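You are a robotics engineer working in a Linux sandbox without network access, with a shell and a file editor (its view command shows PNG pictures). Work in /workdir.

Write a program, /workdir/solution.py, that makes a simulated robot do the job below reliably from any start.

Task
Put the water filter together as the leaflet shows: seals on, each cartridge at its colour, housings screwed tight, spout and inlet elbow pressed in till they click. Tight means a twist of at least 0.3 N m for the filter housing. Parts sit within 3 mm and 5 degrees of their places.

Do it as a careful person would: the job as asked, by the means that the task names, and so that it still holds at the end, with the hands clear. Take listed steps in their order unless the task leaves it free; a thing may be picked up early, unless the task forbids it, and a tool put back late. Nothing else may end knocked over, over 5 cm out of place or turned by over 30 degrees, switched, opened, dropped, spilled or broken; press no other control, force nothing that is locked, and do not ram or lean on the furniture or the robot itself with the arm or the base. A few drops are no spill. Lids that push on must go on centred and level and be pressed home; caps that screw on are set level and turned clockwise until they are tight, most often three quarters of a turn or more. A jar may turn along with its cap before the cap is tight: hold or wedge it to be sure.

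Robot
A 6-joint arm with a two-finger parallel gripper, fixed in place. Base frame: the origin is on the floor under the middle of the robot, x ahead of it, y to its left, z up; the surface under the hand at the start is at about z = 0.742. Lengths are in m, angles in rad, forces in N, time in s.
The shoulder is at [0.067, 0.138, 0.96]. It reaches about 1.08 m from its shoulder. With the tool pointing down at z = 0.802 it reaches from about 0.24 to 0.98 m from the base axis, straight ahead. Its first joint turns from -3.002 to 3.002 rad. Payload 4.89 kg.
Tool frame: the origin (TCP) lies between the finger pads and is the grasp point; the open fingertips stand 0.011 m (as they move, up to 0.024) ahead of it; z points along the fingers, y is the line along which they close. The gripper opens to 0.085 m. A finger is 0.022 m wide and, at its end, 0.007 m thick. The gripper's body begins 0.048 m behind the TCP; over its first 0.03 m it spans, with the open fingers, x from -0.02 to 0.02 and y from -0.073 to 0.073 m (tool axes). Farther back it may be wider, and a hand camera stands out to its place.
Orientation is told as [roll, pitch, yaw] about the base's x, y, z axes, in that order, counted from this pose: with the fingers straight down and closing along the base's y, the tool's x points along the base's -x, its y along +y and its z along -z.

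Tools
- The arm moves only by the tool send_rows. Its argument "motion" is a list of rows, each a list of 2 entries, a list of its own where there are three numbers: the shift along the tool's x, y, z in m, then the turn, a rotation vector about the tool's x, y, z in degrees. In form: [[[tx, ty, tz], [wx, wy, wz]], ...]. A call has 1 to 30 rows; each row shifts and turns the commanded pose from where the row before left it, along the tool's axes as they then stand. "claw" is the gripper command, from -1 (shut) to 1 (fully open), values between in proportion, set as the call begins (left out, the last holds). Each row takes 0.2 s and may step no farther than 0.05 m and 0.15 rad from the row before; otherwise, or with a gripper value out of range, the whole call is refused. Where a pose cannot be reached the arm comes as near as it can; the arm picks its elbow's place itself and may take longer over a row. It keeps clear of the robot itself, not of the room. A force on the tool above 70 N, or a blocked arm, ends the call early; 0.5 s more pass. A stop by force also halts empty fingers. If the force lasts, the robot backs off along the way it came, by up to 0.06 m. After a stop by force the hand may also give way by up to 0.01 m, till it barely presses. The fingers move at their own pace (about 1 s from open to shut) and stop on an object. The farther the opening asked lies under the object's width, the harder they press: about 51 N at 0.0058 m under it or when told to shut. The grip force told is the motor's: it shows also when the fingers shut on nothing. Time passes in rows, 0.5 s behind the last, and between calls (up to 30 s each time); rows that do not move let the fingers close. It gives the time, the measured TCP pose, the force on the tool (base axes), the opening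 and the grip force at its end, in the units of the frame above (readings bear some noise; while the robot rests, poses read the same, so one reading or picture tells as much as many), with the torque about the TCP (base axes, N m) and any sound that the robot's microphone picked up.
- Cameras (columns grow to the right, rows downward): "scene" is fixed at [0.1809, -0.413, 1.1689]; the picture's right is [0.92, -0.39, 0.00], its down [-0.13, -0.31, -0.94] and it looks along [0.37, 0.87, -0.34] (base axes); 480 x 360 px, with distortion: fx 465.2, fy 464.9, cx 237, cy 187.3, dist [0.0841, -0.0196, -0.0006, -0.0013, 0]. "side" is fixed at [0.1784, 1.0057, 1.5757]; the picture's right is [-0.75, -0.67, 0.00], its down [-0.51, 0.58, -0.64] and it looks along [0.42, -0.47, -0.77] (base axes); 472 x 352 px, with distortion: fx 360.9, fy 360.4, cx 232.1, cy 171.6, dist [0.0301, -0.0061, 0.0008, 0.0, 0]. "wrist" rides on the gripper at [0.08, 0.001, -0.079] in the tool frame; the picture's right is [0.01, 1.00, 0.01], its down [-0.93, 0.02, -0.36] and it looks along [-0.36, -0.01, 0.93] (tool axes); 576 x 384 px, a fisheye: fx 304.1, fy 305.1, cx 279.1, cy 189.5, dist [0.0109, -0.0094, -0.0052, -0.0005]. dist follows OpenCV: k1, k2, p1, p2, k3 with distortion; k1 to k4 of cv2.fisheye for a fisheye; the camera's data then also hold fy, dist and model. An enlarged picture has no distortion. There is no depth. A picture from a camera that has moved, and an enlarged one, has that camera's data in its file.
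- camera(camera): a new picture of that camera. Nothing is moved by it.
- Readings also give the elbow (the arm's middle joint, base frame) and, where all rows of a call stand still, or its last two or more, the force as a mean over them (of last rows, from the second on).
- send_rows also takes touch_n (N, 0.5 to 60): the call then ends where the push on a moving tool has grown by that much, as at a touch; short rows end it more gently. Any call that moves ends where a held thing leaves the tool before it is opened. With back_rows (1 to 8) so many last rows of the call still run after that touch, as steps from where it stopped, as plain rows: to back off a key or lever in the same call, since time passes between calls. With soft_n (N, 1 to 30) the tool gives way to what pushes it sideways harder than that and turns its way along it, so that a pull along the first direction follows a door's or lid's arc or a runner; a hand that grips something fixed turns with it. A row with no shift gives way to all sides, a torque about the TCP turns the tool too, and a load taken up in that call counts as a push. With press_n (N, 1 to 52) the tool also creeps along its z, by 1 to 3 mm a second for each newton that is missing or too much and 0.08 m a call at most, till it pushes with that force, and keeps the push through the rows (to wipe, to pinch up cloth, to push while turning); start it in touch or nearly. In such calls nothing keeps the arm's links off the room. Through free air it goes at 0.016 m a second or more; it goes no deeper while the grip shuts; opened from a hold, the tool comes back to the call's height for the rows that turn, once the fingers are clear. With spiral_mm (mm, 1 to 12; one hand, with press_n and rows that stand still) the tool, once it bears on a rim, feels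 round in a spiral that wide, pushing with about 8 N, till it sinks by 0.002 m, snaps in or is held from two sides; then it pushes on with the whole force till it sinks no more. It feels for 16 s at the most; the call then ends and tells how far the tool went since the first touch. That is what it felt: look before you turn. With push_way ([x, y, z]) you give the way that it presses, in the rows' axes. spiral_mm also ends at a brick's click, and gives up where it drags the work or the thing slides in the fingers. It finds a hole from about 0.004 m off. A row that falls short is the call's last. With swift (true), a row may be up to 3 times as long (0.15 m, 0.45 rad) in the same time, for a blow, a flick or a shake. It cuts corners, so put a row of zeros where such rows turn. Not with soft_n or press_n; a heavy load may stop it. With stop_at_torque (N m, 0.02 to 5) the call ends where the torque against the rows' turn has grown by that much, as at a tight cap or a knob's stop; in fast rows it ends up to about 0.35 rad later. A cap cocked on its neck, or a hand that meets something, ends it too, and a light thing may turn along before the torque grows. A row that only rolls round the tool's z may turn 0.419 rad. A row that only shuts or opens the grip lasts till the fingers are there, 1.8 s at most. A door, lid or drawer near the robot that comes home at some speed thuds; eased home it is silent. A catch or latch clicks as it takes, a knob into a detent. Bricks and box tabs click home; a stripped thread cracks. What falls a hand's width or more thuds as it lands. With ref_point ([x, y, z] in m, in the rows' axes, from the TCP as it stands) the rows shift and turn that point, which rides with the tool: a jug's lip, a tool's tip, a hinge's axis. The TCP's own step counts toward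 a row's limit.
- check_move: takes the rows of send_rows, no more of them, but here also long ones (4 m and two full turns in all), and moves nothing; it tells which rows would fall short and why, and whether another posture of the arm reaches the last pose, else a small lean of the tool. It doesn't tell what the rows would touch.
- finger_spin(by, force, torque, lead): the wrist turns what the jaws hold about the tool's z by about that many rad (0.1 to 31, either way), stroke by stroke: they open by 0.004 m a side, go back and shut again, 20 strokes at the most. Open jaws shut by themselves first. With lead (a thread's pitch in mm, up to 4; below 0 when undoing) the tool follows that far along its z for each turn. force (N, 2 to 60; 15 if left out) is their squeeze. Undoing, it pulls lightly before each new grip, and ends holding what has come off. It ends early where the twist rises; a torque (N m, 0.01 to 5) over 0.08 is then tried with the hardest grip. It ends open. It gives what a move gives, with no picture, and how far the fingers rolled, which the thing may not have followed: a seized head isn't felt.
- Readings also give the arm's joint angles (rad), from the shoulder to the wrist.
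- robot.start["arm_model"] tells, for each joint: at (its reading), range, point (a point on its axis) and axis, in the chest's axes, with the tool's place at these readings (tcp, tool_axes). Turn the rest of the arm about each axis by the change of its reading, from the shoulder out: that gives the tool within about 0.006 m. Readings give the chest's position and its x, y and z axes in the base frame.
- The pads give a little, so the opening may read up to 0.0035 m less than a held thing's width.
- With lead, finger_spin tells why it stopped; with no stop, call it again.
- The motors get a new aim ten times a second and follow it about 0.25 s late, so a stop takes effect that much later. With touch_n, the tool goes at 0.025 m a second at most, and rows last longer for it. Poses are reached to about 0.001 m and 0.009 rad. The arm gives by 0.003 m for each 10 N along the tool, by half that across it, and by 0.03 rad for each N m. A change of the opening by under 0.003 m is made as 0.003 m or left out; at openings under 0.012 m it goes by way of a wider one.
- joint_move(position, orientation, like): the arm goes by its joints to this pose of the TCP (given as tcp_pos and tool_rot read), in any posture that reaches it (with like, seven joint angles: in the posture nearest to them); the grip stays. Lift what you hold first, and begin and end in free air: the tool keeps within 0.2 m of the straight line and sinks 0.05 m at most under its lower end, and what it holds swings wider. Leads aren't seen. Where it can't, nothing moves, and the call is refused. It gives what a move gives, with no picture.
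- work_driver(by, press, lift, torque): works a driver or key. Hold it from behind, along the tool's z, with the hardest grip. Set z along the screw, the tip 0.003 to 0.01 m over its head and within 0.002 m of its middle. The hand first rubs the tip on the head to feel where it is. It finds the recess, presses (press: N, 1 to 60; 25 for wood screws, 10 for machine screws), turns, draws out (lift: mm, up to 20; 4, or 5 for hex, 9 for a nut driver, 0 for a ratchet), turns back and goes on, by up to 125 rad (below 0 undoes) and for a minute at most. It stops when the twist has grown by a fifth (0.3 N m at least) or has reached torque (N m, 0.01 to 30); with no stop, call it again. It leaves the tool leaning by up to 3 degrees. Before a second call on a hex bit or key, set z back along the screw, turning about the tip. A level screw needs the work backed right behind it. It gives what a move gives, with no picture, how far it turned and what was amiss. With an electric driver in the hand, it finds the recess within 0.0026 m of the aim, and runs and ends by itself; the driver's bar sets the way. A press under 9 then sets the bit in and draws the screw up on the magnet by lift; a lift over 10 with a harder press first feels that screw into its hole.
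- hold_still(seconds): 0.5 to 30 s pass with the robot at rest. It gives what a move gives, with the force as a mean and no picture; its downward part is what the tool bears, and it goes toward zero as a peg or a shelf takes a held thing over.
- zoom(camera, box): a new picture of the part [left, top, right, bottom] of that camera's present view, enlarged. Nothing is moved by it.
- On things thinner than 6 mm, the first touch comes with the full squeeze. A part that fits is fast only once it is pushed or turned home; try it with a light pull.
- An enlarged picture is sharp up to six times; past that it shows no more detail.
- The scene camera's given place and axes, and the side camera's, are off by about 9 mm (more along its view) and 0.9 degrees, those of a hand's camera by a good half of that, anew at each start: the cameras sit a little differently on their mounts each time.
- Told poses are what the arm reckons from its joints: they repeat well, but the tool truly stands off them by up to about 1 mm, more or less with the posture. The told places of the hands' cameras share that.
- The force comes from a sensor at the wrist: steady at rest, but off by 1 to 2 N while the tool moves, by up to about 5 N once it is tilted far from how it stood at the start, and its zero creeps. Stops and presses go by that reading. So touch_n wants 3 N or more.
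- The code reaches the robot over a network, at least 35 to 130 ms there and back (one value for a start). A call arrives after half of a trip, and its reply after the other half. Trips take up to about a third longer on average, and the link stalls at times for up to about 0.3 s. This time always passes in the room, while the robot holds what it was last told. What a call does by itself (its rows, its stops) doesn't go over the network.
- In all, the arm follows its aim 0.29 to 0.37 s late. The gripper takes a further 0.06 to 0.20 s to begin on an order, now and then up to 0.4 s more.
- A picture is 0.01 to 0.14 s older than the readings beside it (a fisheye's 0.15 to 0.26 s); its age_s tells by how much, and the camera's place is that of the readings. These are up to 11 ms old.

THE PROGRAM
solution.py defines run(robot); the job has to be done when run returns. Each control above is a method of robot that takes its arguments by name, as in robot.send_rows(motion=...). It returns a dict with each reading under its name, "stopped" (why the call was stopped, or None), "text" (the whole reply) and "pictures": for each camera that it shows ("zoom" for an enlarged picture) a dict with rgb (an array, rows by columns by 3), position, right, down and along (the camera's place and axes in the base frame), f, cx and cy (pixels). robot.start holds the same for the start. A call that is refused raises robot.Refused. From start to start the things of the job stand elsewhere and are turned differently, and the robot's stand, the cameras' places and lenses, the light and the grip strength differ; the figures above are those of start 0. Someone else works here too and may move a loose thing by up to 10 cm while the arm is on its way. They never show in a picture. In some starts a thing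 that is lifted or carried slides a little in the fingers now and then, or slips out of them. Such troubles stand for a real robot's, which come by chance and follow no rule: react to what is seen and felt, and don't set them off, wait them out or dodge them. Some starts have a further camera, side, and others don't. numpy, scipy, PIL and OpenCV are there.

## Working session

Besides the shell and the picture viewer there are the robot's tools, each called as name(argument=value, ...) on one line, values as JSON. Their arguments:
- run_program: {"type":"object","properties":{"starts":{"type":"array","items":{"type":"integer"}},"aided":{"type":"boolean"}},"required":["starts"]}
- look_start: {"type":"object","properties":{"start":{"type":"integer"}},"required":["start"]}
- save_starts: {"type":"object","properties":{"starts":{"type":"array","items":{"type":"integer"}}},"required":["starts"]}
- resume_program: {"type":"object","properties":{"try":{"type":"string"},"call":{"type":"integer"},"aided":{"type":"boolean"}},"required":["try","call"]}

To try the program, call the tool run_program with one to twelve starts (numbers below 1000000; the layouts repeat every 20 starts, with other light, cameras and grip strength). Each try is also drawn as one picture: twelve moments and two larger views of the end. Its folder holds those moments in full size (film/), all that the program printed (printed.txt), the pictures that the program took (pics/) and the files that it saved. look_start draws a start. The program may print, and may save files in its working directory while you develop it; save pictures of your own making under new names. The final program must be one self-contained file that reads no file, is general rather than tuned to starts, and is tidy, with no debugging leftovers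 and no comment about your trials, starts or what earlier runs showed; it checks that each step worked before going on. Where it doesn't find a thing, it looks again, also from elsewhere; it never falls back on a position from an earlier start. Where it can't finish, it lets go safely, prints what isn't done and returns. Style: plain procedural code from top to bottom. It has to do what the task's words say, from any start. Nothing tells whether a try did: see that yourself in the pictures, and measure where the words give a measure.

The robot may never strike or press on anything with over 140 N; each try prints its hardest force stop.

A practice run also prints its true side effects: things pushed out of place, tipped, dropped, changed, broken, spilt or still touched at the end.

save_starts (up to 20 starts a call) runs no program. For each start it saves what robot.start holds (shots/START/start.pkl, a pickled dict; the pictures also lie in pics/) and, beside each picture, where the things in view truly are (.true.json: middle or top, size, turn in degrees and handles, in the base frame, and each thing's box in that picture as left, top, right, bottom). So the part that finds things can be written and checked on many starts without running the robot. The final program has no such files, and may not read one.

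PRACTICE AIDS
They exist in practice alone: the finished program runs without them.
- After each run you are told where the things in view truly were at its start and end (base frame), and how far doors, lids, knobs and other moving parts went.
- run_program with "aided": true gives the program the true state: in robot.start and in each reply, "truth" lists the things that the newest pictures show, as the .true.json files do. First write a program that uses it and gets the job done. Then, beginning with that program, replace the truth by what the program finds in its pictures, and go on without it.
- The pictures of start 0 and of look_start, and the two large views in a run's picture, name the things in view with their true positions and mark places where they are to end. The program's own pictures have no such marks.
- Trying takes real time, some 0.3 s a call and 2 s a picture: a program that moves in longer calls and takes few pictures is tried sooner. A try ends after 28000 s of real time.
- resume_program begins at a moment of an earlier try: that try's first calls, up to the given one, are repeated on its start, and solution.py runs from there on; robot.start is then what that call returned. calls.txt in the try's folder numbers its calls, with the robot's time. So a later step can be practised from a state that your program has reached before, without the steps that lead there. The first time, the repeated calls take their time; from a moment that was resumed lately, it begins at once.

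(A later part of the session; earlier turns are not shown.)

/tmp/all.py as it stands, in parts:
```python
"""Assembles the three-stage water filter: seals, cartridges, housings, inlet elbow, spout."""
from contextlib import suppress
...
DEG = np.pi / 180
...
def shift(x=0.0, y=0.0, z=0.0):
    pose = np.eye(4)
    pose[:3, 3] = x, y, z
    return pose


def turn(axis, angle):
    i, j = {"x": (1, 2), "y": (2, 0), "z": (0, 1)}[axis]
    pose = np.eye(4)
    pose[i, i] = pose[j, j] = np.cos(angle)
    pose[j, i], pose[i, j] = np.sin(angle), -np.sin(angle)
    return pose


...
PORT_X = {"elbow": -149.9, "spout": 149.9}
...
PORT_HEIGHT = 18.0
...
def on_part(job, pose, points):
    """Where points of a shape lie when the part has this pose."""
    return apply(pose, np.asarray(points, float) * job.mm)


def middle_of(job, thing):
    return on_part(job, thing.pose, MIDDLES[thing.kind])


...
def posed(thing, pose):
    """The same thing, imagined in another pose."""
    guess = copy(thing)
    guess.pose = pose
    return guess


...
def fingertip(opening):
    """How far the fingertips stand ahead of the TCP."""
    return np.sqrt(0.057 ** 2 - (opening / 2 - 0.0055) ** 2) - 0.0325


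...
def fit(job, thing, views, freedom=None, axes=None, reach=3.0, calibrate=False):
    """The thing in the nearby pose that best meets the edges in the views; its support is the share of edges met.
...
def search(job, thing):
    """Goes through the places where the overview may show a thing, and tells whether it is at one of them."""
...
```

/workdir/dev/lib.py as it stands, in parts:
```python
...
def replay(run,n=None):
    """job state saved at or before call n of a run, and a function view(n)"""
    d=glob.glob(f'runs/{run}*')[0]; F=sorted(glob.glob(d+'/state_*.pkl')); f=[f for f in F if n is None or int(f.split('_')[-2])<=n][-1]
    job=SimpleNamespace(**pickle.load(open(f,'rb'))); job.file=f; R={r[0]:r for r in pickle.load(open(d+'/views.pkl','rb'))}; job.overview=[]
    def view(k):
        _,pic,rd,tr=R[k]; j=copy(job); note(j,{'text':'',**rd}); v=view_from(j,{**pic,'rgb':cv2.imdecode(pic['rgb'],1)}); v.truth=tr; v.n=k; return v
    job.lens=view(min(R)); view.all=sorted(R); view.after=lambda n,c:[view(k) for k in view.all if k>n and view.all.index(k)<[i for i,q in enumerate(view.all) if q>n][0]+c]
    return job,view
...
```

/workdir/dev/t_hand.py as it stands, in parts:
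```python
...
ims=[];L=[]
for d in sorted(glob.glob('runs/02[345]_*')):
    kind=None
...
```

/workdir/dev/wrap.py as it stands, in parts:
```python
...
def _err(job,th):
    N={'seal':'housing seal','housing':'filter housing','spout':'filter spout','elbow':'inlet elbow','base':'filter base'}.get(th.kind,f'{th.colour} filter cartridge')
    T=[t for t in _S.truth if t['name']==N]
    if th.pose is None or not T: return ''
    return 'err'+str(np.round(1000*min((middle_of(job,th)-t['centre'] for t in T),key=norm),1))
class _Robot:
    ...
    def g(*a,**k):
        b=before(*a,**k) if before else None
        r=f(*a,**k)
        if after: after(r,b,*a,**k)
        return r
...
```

View /workdir/pics/m.png

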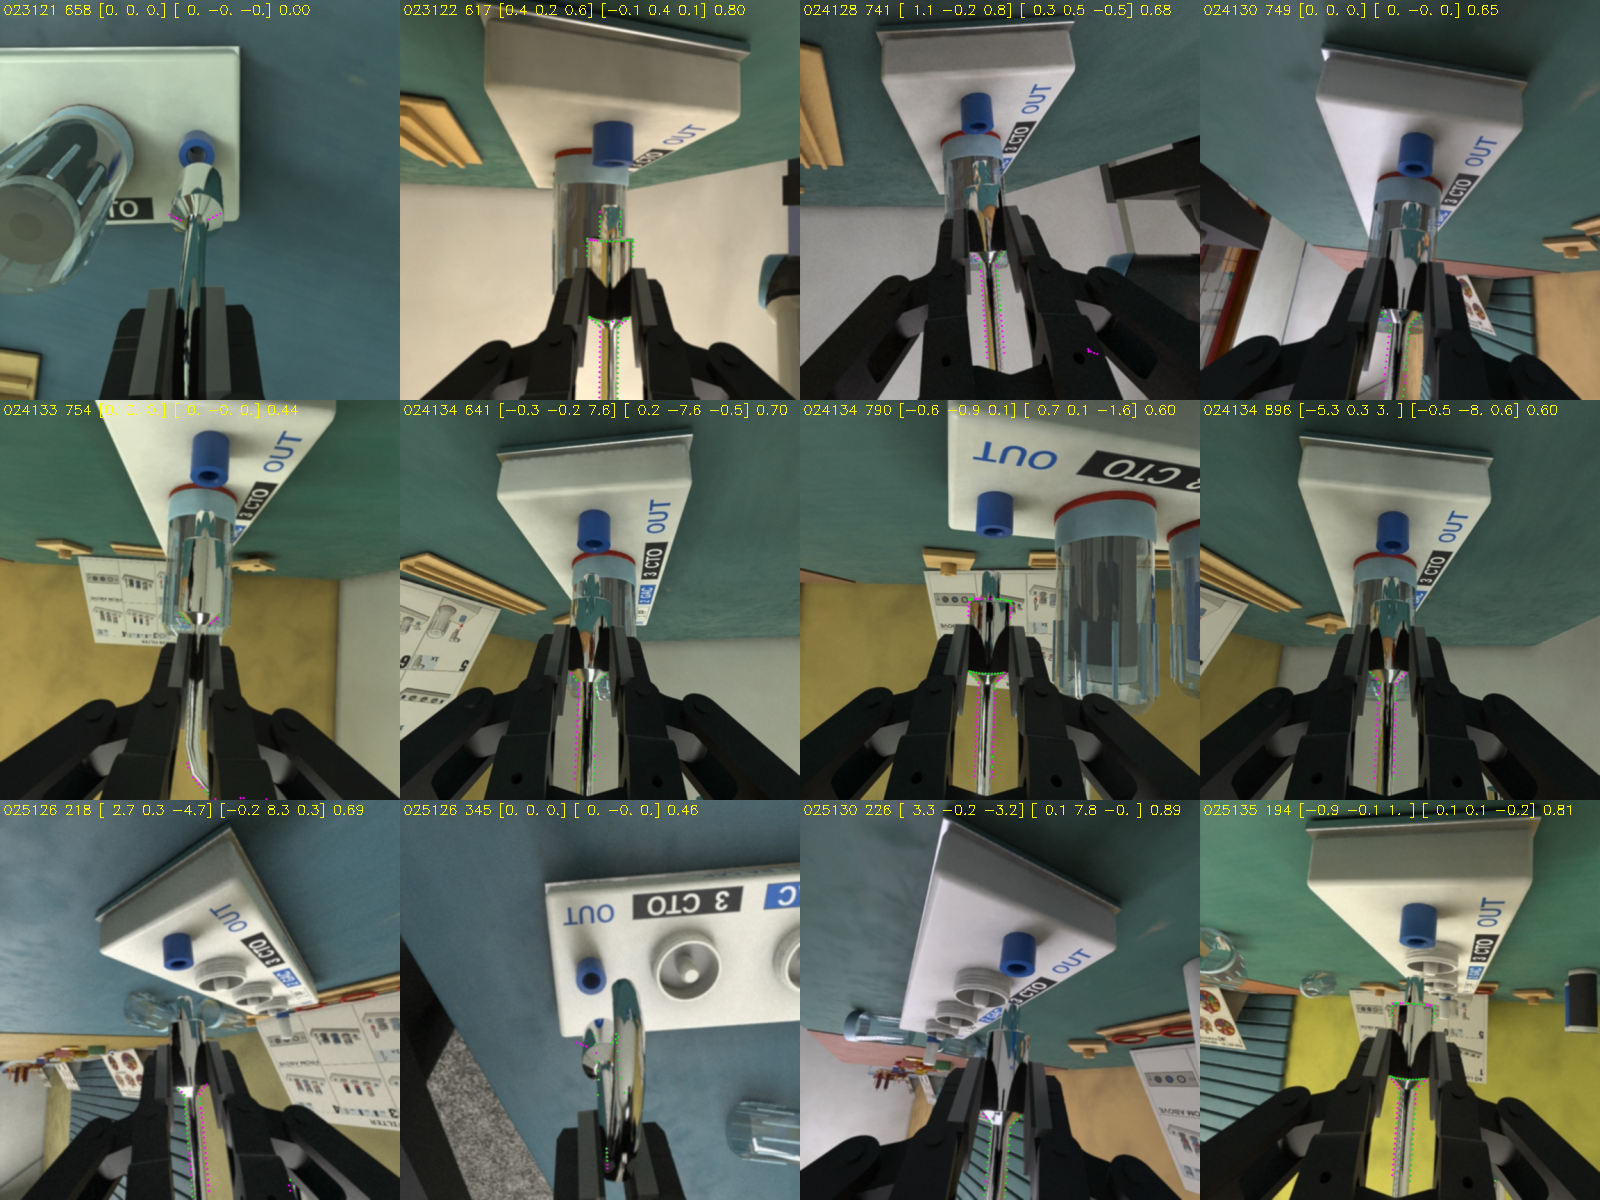

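```bash
cd /workdir; python - <<'E'
import glob,re,numpy as np
for d in sorted(glob.glob('runs/02[1-5]_*')):
    kind=None;n=0
    for l in open(d+'/log.txt'):
        if ' take ' in l: kind=' '.join(l.split()[3:5]); tl=re.search(r'tilt (\d+)',l).group(1)
        if 'in hand' in l and 'seal' not in kind:
            a=[np.array(x.split(),float) for x in re.findall(r'\[([^\]]*)\]',l)]; n+=1
            if np.linalg.norm(a[0])>2.5 or np.linalg.norm(a[1])>3 or len(a)>2 and np.linalg.norm(a[2])>2.5: print(d[5:8],d[-3:],kind[:12],tl,re.sub(' +',' ',l[5:]).strip()[:110])
E
```

```text
  File "<stdin>", line 4, in <module>
FileNotFoundError: [Errno 2] No such file or directory: 'runs/021_start100/log.txt'
```

```bash
cd /workdir; cat > dev/slips.py <<'E'
import glob,re,numpy as np,sys
for f in sorted(glob.glob('runs/%s_*/log.txt'%sys.argv[1])):
    kind=None;n=0;d=f[:-8]
    for l in open(f):
        if ' take ' in l: kind=' '.join(l.split()[3:5]); tl=re.search(r'tilt (\d+)',l).group(1)
        if 'in hand' in l and 'seal' not in kind:
            a=[np.array(x.split(),float) for x in re.findall(r'\[([^\]]*)\]',l)]; n+=1
            if np.linalg.norm(a[0])>2.5 or np.linalg.norm(a[1])>3 or len(a)>2 and np.linalg.norm(a[2])>2.5: print(d[5:8],d[-3:],kind[:12],tl,re.sub(' +',' ',l[5:]).strip()[:110])
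E
python dev/slips.py '02[2-5]'
```

```text
023 120 housing w 45 c297 in hand [0.9 0.1 1.1] [-0. 3.6 -0. ] 0.95 err[ 2.7 -2.4 -0.4] lean 44
023 120 housing w 45 c453 in hand [1.2 0.3 2. ] [-0.1 2.3 0.1] 0.96 err[ 2.8 -0.2 -0.2] lean 44
023 121 spout w 2 c658 in hand [0. 0. 0.] [ 0. -0. -0.] 0.00 err[ 0. -2.2 -2.6] lean 0
023 122 housing w 45 c458 in hand [2. 0.3 1.8] [-0.1 2.5 0. ] 0.88 err[ 2.5 0.5 -1.7] lean 45
023 123 housing w 40 c351 in hand [0.5 0. 2. ] [-0. 4.3 -0. ] 0.89 err[ 0.2 3.9 -2.1] lean 49
023 124 blue cartrid 0 c256 in hand [-2.5 -0.5 -1. ] [ 0.1 -0.9 -0. ] 0.86 err[-0.6 0.4 -0.7] lean 0
023 124 housing w 45 c471 in hand [ 0.5 -0.7 1.5] [ 0.3 3.7 -0.3] 0.83 err[ 1.9 -3. -1. ] lean 45
023 125 housing w 30 c304 in hand [-0.5 0.2 3.7] [-0.1 0.5 0.2] 0.75 err[-1.1 -1.5 -1.4] lean 59
023 125 housing w 45 c386 in hand [ 1.5 -0.1 1.7] [ 0.1 2.3 -0.1] 0.95 err[ 2.6 -0.4 -1.5] lean 45
024 126 elbow w 55 c587 in hand [-0.3 1.5 2.9] [-1.3 -1.3 0.6] 0.78 err[0.7 0.7 2.3] lean 35
024 129 housing w 45 c444 in hand [-6.1 0.1 5.4] [ 0. -4.2 0. ] 0.89 err[-0.5 -4.2 0.3] lean 46
024 130 housing w 25 c399 in hand [-4. 1.1 2.8] [-0.2 0.6 -0.5] 0.91 err[-0.1 -0.2 -0.3] lean 65
024 130 elbow w 25 c688 in hand [-4. 0.7 3.5] [-0.3 -0.1 -0.3] 0.87 err[-0.5 -0.3 1.2] lean 65
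024 131 housing w 45 c337 in hand [-5. -0. 10.2] [ 0.1 -1.4 -0.2] 0.62 err[ 1.5 -2.9 11.4] lean 35
024 134 spout w 45 c641 in hand [-0.3 -0.2 7.6] [ 0.2 -7.6 -0.5] 0.70 err[ 1.2 0.2 -0.5] lean 45
024 134 spout w 35 c790 in hand [-0.6 -0.9 0.1] [ 0.7 0.1 -1.6] 0.60 err[-30. -12.4 -0.7] lean 58
024 134 spout w 50 c896 in hand [-5.3 0.3 3. ] [-0.5 -8. 0.6] 0.60 err[ 0.4 -0.5 -1.1] lean 44
025 126 elbow w 25 c97 in hand [1.9 1.2 1.1] [-0.8 -0.8 1.1] 0.81 err[0.5 1.2 3.5] lean 65
025 126 spout w 35 c218 in hand [ 2.7 0.3 -4.7] [-0.2 8.3 0.3] 0.69 err[ 0.3 -0.1 -1.4] lean 47
025 126 spout w 11 c345 in hand [0. 0. 0.] [ 0. -0. 0.] 0.46 err[-4.2 4.7 -5.5] lean 3
025 130 elbow w 40 c107 in hand [-0.4 0. 1.1] [ 0.1 -0.6 -0.1] 0.96 err[-1.8 1.6 0.8] lean 50
025 130 spout w 45 c226 in hand [ 3.3 -0.2 -3.2] [ 0.1 7.8 -0. ] 0.89 lean 48
025 135 elbow w 35 c96 in hand [0. 0. 0.] [0. 0. 0.] 0.59 err[ 1.5 -0.5 2. ] lean 55
```

```bash
cd /workdir; cat > dev/t_ft.py <<'E'
exec(open('dev/lib.py').read())
import re
for d in sorted(glob.glob('runs/025_*')):
    A={}
    for l in open(d+'/all.txt'):
        a=re.findall(r'\[([^\]]*)\]',l[l.index('}'):])
        if len(a)>=3: A[int(l.split()[0])]=[np.array(x.replace(',',' ').split(),float) for x in a[:3]]
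    for l in open(d+'/log.txt'):
        n=int(l.split()[1][1:])
        if 'step 18.5' in l:
            job,_=replay(d[5:],n); ref=A[n]; k=job.load.kind; hole=on_part(job,job.base.pose,(PORT_X[k],0,PORT_HEIGHT)); print(d,k,ref[2])
        if ' step ' in l:
            p,F,T=A[n]; F=F-ref[1]; T=T-ref[2]; p=p/1000
            if F[2]>4:
                c=p+np.cross(F,T)/(F@F); c=c+F*(hole[2]-c[2])/F[2]; print('  ',l.split()[3],np.round(F,1),np.round(T,3),'contact',np.round(1000*(c-hole)[:2],1))
        if ' off ' in l and float(re.findall(r'\[([^\]]*)\]',l)[0].split()[2])<12.5: print('      in at',l[l.index('off'):l.index(']')+1])
E
python dev/t_ft.py
```

```text
runs/025_start126 elbow [ 0.19  0.05 -0.06]
      in at off (-1.5, 0) [-1.3  0.1  4.1]
      in at off (0, 1.5) [-1.   0.5  4.9]
runs/025_start126 spout [0.24 0.13 0.21]
   12.5 [-0.7  0.5  8. ] [-0.11 -0.11  0.  ] contact [ 1.9 -4.7]
   11.5 [-0.1 -0.2 14.6] [-0.3  -0.25 -0.04] contact [ 1.8 -8. ]
   10.5 [-2.6  0.5 24.3] [-0.45 -0.38 -0.04] contact [ 4.6 -7.4]
      in at off (-1.5, 0) [-2.6  0.9 11.1]
      in at off (0, 1.5) [-1.2  1.  12.1]
      in at off (-3, 0) [-2.5  0.7  7.3]
runs/025_start126 spout [ 0.07 -0.02  0.01]
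      in at off (1.5, 0) [1.6 0.5 3. ]
      in at off (-1.5, 0) [-1.4 -0.6  3. ]
      in at off (0, 1.5) [0.7 1.5 6.2]
      in at off (0, -1.5) [ 0.3 -1.5  3.8]
      in at off (3, 0) [ 2.6 -0.4  3.4]
      in at off (-3, 0) [-3.   0.5  3.6]
      in at off (0, 3) [0.6 3.8 6.1]
      in at off (0, -3) [ 0.3 -3.3  2.9]
runs/025_start130 elbow [-0.09  0.1  -0.14]
      in at off (1.5, 0) [ 1.6 -0.2  2.3]
      in at off (0, -1.5) [ 1.1 -0.5  2.9]
runs/025_start130 spout [-0.09  0.12 -0.19]
   12.5 [-1.1  0.6  9.3] [-0.15 -0.05 -0.06] contact [-1.2 -2. ]
   11.5 [-4.1 -0.7 15.9] [-0.36 -0.09 -0.09] contact [ 6.2 -2.6]
   10.5 [-5.9 -0.4 27.8] [-0.51 -0.22 -0.06] contact [5.9 0.7]
      in at off (-1.5, 0) [-1.5  1.   7.3]
      in at off (0, 1.5) [-0.4  1.9 11.9]
      in at off (-3, 0) [-2.   1.1  6.9]
runs/025_start135 elbow [-0.54  0.1  -0.06]
   15.5 [0.9 2.5 8.5] [ 0.35  0.   -0.03] contact [-2.4  7.3]
   14.5 [ 0.3  3.  13.4] [0.52 0.08 0.01] contact [-4.  8.]
   13.5 [-0.9  3.9 23.3] [0.83 0.17 0.  ] contact [-2.8  7.4]
      in at off (1.5, 0) [ 2.3 -1.   6.3]
      in at off (0, 1.5) [-0.7  0.5  3.9]
runs/025_start135 spout [ 0.09  0.32 -0.03]
   12.5 [ 4.6 -4.   6.3] [-0.25 -0.27 -0.07] contact [-4.5  4.2]
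   11.5 [ 6.  -4.9 11.4] [-0.33 -0.45 -0.05] contact [-1.6  1.2]
   6.5 [10.6 -3.7  4.4] [-0.24 -0.46 -0.03] contact [-3.6  4.8]
   5.5 [10.8 -3.6  4.2] [-0.2  -0.45  0.03] contact [-6.4  2. ]
      in at off (-1.5, 0) [-0.4 -0.4  4.4]
      in at off (0, 1.5) [0.3 0.2 3.1]
      in at off (0, -1.5) [ 0.4 -0.4  4.9]
```

```bash
cd /workdir; python - <<'E'
import glob,re
for f in sorted(glob.glob('runs/024_*/log.txt')):
    out=[];h=None
    for l in open(f):
        n=int(l.split()[1][1:])
        if ' take ' in l: kind='car' if 'cartr' in l else l.split()[3][:3]
        if 'in hand' in l and kind in('car','hou'): h=n
        if h and ('seated' in l or 'MISH' in l): out.append('%s %d %s'%(kind,n-h,l[l.index('('):l.index(')')+1])); h=None
    print(f[-11:-8],' | '.join(out))
E
grep -h screw runs/024_start12[6-9]/log.txt | cut -c1-200 | head -40
```

```text
126 car 6 (0.1 0.0 -0.3) | car 4 (0.2 0.2 11.5) | car 6 (0.1 -0.3 10.8) | hou 4 (-0.6 -0.1 10.6) | hou 5 (-1.2 -0.8 9.6) | hou 6 (0.2 -1.0 10.1)
127 car 5 (-0.1 0.1 10.5) | car 3 (0.2 0.4 12.2) | car 7 (0.0 0.5 10.6)
128 car 7 (-0.1 0.0 12.2) | car 4 (0.1 0.6 10.7) | car 6 (0.2 0.0 10.9) | hou 7 (0.0 -0.2 9.9) | hou 4 (-1.1 0.5 10.0) | hou 6 (0.3 -0.3 9.6)
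129 car 6 (0.3 -0.2 12.6) | car 4 (0.7 -0.4 18.5) | car 5 (0.1 0.0 11.4) | hou 6 (-0.4 -0.6 11.3) | hou 5 (0.0 0.5 11.4) | hou 4 (0.3 0.4 10.8)
130 car 3 (-0.7 -0.5 11.1) | car 3 (-0.0 0.3 10.8) | car 3 (0.4 -0.2 14.4) | hou 6 (0.3 -0.1 10.7) | hou 5 (0.2 -0.3 5.2) | hou 5 (-0.9 0.0 9.5)
131 car 6 (-0.1 0.9 10.2) | car 7 (-0.1 0.2 11.1) | car 8 (-0.1 0.2 16.0) | hou 8 (0.9 0.7 2.2) | hou 5 (0.3 0.2 8.2) | hou 6 (1.0 -0.2 8.0)
132 car 8 (-0.5 -0.2 11.2) | car 6 (-0.2 -0.2 10.6) | car 6 (0.9 0.4 10.6) | hou 6 (-0.4 -0.6 6.9) | hou 7 (-0.2 -0.1 8.2) | hou 5 (-0.2 -1.1 6.8)
133 car 4 (-0.3 -0.2 12.0) | car 5 (-0.1 0.1 13.0) | car 4 (-0.4 -0.1 12.2) | hou 5 (-0.1 0.3 10.9) | hou 6 (-0.1 -0.7 11.2) | hou 9 (-0.0 -0.3 10.2)
134 car 4 (0.2 0.6 12.3) | car 4 (0.0 -0.4 11.7) | car 4 (-0.1 -0.2 10.8) | hou 7 (-0.5 -0.6 10.1) | hou 6 (0.2 0.2 9.4) | hou 6 (-0.0 0.5 9.4)
135 car 8 (-0.5 -0.1 11.2) | car 6 (0.2 -0.6 11.2) | car 7 (-0.6 0.2 2.9) | hou 4 (-0.5 -0.9 8.2) | hou 6 (-0.3 0.2 9.1) | hou 6 (1.3 -1.2 8.3)
 635 c357   screw dz -2.6  -2 [2.9] 4
 652 c363   screw dz -2.7  0 [2.9] 4
 671 c370   screw dz -2.7  -1 [2.9] 3
 696 c384   screw dz -2.2  0 [1.1] -20 -20 22 30 27 92
 793 c434   screw dz -2.5  -2 [2.9] 3
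 812 c442   screw dz -2.6  -2 [2.9] 3
 832 c450   screw dz -2.6  0 [2.9] 4
 857 c463   screw dz -1.8  -2 [1.1] -17 -19 22 28 30 75
 954 c516   screw dz -2.3  -2 [2.9] 5
 973 c523   screw dz -2.8  0 [2.9] 5
 995 c531   screw dz -2.8  -1 [2.9] 6
1023 c545   screw dz -2.1  -1 [1.1] -20 -20 25 33 33 34 34 34 65
 673 c404   screw dz -2.3  3 [2.9] 7
 696 c413   screw dz -2.6  2 [2.9] 7
 716 c419   screw dz -2.6  2 [2.9] 8
 748 c436   screw dz -2.3  0 [1.5] -16 -16 26 33 36 38 41 44 46 46 46 70
 844 c489   screw dz -2.7  1 [2.9] 7
 863 c495   screw dz -2.7  1 [2.9] 6
 884 c501   screw dz -2.5  0 [2.9] 6
 919 c521   screw dz -2.2  2 [1.5] -22 -21 30 39 43 47 49 50 51 49 50 132
1054 c602   screw dz -2.9  -1 [2.9] 6
1075 c609   screw dz -2.6  -1 [2.9] 5
1094 c615   screw dz -2.5  -5 [2.9] 5
1128 c633   screw dz -2.3  -2 [1.5] -18 -18 24 31 36 38 42 45 45 45 46 60
 693 c380   screw dz -2.9  1 [2.9] 5
 714 c386   screw dz -3.1  0 [2.9] 7
 732 c392   screw dz -3.1  2 [2.9] 7
 762 c407   screw dz -1.8  -1 [0.4] -11 -12 21 27 32 34 36 35 34 91
 858 c459   screw dz -3.0  2 [2.9] 8
 876 c465   screw dz -2.8  1 [2.9] 7
 898 c472   screw dz -2.9  1 [2.9] 8
 929 c488   screw dz -1.8  -4 [0.4] -13 -15 22 28 36 38 37 37 36 130
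1028 c535   screw dz -2.9  2 [2.9] 7
1049 c541   screw dz -2.7  -1 [2.9] 8
1070 c548   screw dz -3.0  1 [2.9] 7
1100 c565   screw dz -1.8  2 [0.5] -17 -16 30 35 38 37 38 37 70
```

```bash
cd /workdir
cat > dev/t_hand2.py <<'E'
exec(open('dev/lib.py').read())
import re
def look(job,view,thing,pose,free,angles,pen):
    pads = job.tool @ shift(z=fingertip(job.hold.width) - 0.01)
    slips=[pose]+[pads@turn('y',a*DEG)@shift(z=.006)@turn('y',-a*DEG)@inv(pads)@pose for a in angles]
    G=[fit(job,posed(thing,s),[view],free,pads) for s in slips]
    return max(G,key=lambda g:g.support-pen*norm((g.pose-pose)[:3,3]))
R=[]
for d in sorted(glob.glob('runs/02[345]_*')):
    kind=None
    for l in open(d+'/log.txt'):
        if ' take ' in l: kind=l.split()[3]
        if 'in hand' in l and kind not in('seal','spout'):
            n=int(l.split()[1][1:]); job,view=replay(d[5:],n); v=view(n); th=job.load; pose=th.pose=job.tool@inv(job.grasp)
            N={'housing':'filter housing','elbow':'inlet elbow'}.get(th.kind,f'{th.colour} filter cartridge'); T=[t['centre'] for t in v.truth if t['name']==N]
            if not T: continue
            def err(p): return job.tool[:3,:3].T@min((middle_of(job,posed(th,p))-t for t in T),key=norm)*1000
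            old=re.findall(r'err\[([^\]]*)\]',l); old=job.tool[:3,:3].T@np.array(old[0].split(),float)
            b=look(job,v,th,pose,(2,.7,2,.015,.015,.015),(0,55,-55),10)
            R.append((th.kind,err(pose),old,err(b.pose),b.support))
            if max(norm(e) for e in R[-1][1:4])>2.5: print(d[5:8],d[-3:],n,th.kind,*[np.round(e,1) for e in R[-1][1:4]],'%.2f'%b.support,flush=True)
for k in('cartridge','housing','elbow'):
    E=np.array([r[1:4] for r in R if r[0]==k]); print(k,len(E),np.round(np.sqrt((E**2).mean(0)),1).tolist(),np.round(np.percentile([r[4] for r in R if r[0]==k],[0,10,50]),2))
E
time python dev/t_hand2.py
```

```text
023 120 297 housing [-0.9 -0.  -0.6] [-2.3  0.   2.8] [-1.5  0.  -1. ] 0.92
023 120 453 housing [-1.5 -0.4 -1.4] [-1.9 -0.3  2.1] [-1.4 -0.3 -1.1] 0.88
023 122 458 housing [-1.1 -0.2 -0.5] [-0.6  0.   3. ] [-0.   0.  -0.5] 0.82
023 123 351 housing [ 0.9 -0.1 -0.7] [-1.   0.   4.3] [-0.1 -0.3 -1.4] 0.88
023 124 471 housing [ 0.  -0.3 -0.7] [-1.8 -0.6  3.2] [-0.9 -0.7 -1.2] 0.78
023 125 386 housing [-0.8 -0.1 -0.4] [-0.8  0.   2.9] [-0.2 -0.1 -0.6] 0.86
024 126 587 elbow [-1.8 -0.7 -1.5] [-1.8 -0.8 -1.5] [-0.8 -0.2 -0.9] 0.57
024 129 444 housing [ 2.7  0.8 -3.2] [ 2.7  0.7 -3.2] [-1.9  0.9  1.2] 0.77
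024 130 399 housing [-0.2 -0.1  0.2] [-0.2 -0.1  0.3] [-4.7  0.5  2.6] 0.91
024 130 688 elbow [ 1.3 -0.2  0. ] [ 1.3 -0.2 -0. ] [-2.9  0.1  3.9] 0.78
024 131 337 housing [ 9.3 -0.9 -7.5] [ 9.2 -0.8 -7.4] [ 0.3 -0.6 -2.9] 0.86
024 132 249 cartridge [ 1.2 -0.1  1.2] [ 1.1 -0.   1.2] [-1.6 -0.2  3.3] 0.90
025 126 97 elbow [-3.4 -1.2 -1. ] [-3.4 -1.2 -1.1] [-1.8 -0.9 -0.1] 0.55
025 130 107 elbow [ 0.9 -0.3 -2.4] [ 0.9 -0.3 -2.3] [ 1.  -0.3 -1.7] 0.98
025 135 96 elbow [-1.7 -1.5 -1.2] [-1.6 -1.6 -1.2] [-1.2 -1.4 -0.8] 0.39
cartridge 43 [[0.6, 0.4, 0.8], [0.6, 0.4, 0.8], [0.6, 0.4, 0.9]] [0.73 0.8  0.86]
housing 40 [[1.7, 0.4, 1.5], [1.8, 0.4, 1.9], [1.0, 0.4, 1.1]] [0.66 0.72 0.85]
elbow 22 [[1.1, 0.6, 0.9], [1.0, 0.6, 0.9], [0.9, 0.6, 1.1]] [0.39 0.59 0.93]
real	0m16.233s
user	0m15.607s
sys	0m0.647s
```

```bash
cd /workdir; cat dev/sub.py; for p in "127 235 380" "131 620 700" "132 560 602" "126 290 310"; do set -- $p; echo "### $1"; awk -v a=$2 -v b=$3 '{n=substr($2,2)+0} n>=a&&n<=b' runs/024_start$1/log.txt | cut -c1-210; done
```

```text
def sub(f,*pairs):
    s=open(f).read()
    for a,b in pairs:
        assert a in s,(f,a)
        s=s.replace(a,b)
    open(f,'w').write(s)
def redef(f,name,text):
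    import re
    s=open(f).read(); a=s.index('def '+name+'('); m=re.search(r'\n\n\n',s[a:]); b=a+m.end() if m else len(s)
    open(f,'w').write(s[:a]+(text.strip('\n')+'\n\n\n' if text.strip() else '')+s[b:])
### 127
 401 c240   taken dz -0.2 open 31.6
 401 c241    ! [] stopped in row 4: the held thing left the tool
 403 c241 MISHAP stopped in row 4: the held thing left the tool ['bring', 'set_on_base', 'travel', 'follow'] (583.9 -590.9 950.6) t180 0.0 [0.3, 0.0, -0.4]
 417 c251   base 0.98 moved 0.2 0.1deg err[-0.8 -0.   0.2]
 425 c257 measure blue cartridge False 0.93 (605.6 -588.6 776.9) t0 moved 0.0 err[-36.6  83.3  67.4]
 462 c283 tour 0.48 9
 477 c289 measure blue cartridge True 0.80 (626.1 -631.4 754.1) t91 moved 88.0 err[-0.5 -1.1 -0.5]
 477 c290 aside blue cartridge
 477 c290 MISHAP the hand cannot get at the blue cartridge ['bring', 'put_aside', 'move_aside'] (652.4 -580.8 980.0) t156 0.0444 [-0.6, -1.5, 0.5]
 522 c298   base 0.97 moved 0.1 -0.1deg err[-0.7 -0.   0.2]
 532 c304 measure blue cartridge True 0.85 (657.2 -714.7 752.6) t89 moved 88.9 err[-0.4 -1.  -0.8]
 532 c305 take blue cartridge w 33 cost 0.0 tilt 30 awk 0.5
 559 c315   taken dz 0.4 open 30.8
 572 c319   base moved False 0.71 305 [ 0.5  0.1 -0.1]
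 573 c321   in hand [-0.4 -0.1 -1.8] [ 0.   1.1 -0.1] 1.00 err[-1.2  0.4 -0.7] lean 59
 578 c324   seated (0.2 0.4 12.2) t0 [3.2, -0.6, -0.7]
 594 c332   push 35 proud -0.5
 594 c332 == black cartridge real 928
 601 c338 measure black cartridge True 0.98 (555.3 -496.5 737.6) t0 moved 1.9 err[ 0.2 -0.6 -0.9]
 601 c339 take black cartridge w 33 cost 0.0 tilt 0 awk 0.0
 621 c347   taken dz -0.2 open 31.6
 626 c350   base moved False 0.94 231 [ 0.2 -0.4 -0. ]
 627 c352   in hand [-0.7 -0.1 -0. ] [ 0.  -0.5  0. ] 0.83 err[-0.4  0.3 -1.4] lean 0
 636 c359   seated (0.0 0.5 10.6) t0 [-0.4, 0.1, 0.0]
 652 c369   push 35 proud -0.1
 652 c369 == housing real 1042
 659 c375 measure housing True 0.84 (161.0 -668.3 763.3) t90 moved 1.6 err[-0.8 -0.1 -0.6]
 659 c376 take housing w 50 cost 0.0 tilt 45 awk 1.2
 661 c378 MISHAP row 1 steps farther than a row can; nothing moved ['bring', 'take', 'travel', 'follow', 'f', 'call', '_answer'] (70.8 -597.3 970.3) t158 0.062 [-1.1, 0.1, 0.0]
### 131
1097 c623   taken dz 0.2 open 21.3
1120 c636 measure spout True 0.79 (675.5 -522.2 755.1) t95 moved 2.8 err[ 1.   0.7 -1.6]
1120 c636 MISHAP the hand has no room to set the spout on the base ['bring'] (545.0 -436.0 993.8) t158 0.0333 [-1.2, -0.2, -0.6]
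1137 c644   base 1.00 moved 0.2 -0.1deg err[0.4 0.9 0.3]
1151 c653 measure spout True 0.79 (675.5 -522.0 754.8) t93 moved 0.4 err[ 0.8  0.7 -1.4]
1151 c654 aside spout
1151 c654 take spout w 22 cost 0.0 tilt 0 awk 0.0
1172 c662   taken dz -0.6 open 20.6
1193 c675 measure spout True 0.79 (673.3 -522.6 756.0) t95 moved 4.1 err[ 0.1  0.4 -1.6]
1193 c675 MISHAP the hand has no room to set the spout on the base ['bring'] (703.7 -467.1 973.4) t161 0.0333 [-1.1, 0.1, -0.9]
1210 c683   base 1.00 moved 0.4 0.1deg err[0.4 0.5 0.3]
1225 c692 measure spout True 0.77 (673.7 -522.2 755.3) t94 moved 0.8 err[ 0.3  0.7 -1.7]
1225 c693 aside spout
1225 c693 take spout w 22 cost 0.0 tilt 0 awk 0.0
### 132
1016 c566 measure elbow True 0.92 (752.2 469.0 761.4) t102 moved 0.6 err[0.4 0.2 0.3]
1016 c567 aside elbow
1016 c567 take elbow w 32 cost 0.5 tilt 13 awk 2.0
1048 c573 MISHAP the fingers stopped short of their hold ['bring', 'put_aside', 'take'] (784.9 481.3 776.5) t167 0.0389 [-0.1, -0.1, -0.5]
1065 c583   base 0.96 moved 0.4 0.1deg err[-0.5 -0.2 -0.9]
1079 c592 measure elbow True 0.94 (752.4 467.7 760.2) t101 moved 1.9 err[ 0.4  0.4 -0.5]
1079 c593 aside elbow
1079 c593 take elbow w 32 cost 0.5 tilt 22 awk 1.9
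1112 c601 MISHAP the fingers stopped short of their hold ['bring', 'put_aside', 'take'] (781.8 478.9 777.6) t159 0.0389 [0.0, -0.2, -1.3]
### 126
 508 c293   push 35 proud -0.6
 508 c293 == housing real 888
 514 c299 measure housing True 0.88 (526.0 -25.8 757.8) t91 moved 2.0 err[0.8 0.4 0.3]
 514 c300 take housing w 50 cost 0.0 tilt 25 awk 0.4
 532 c307 MISHAP the housing is caught ['bring', 'take'] (453.5 -3.3 765.9) t155 0.0513 [0.8, -1.2, 0.8]
```

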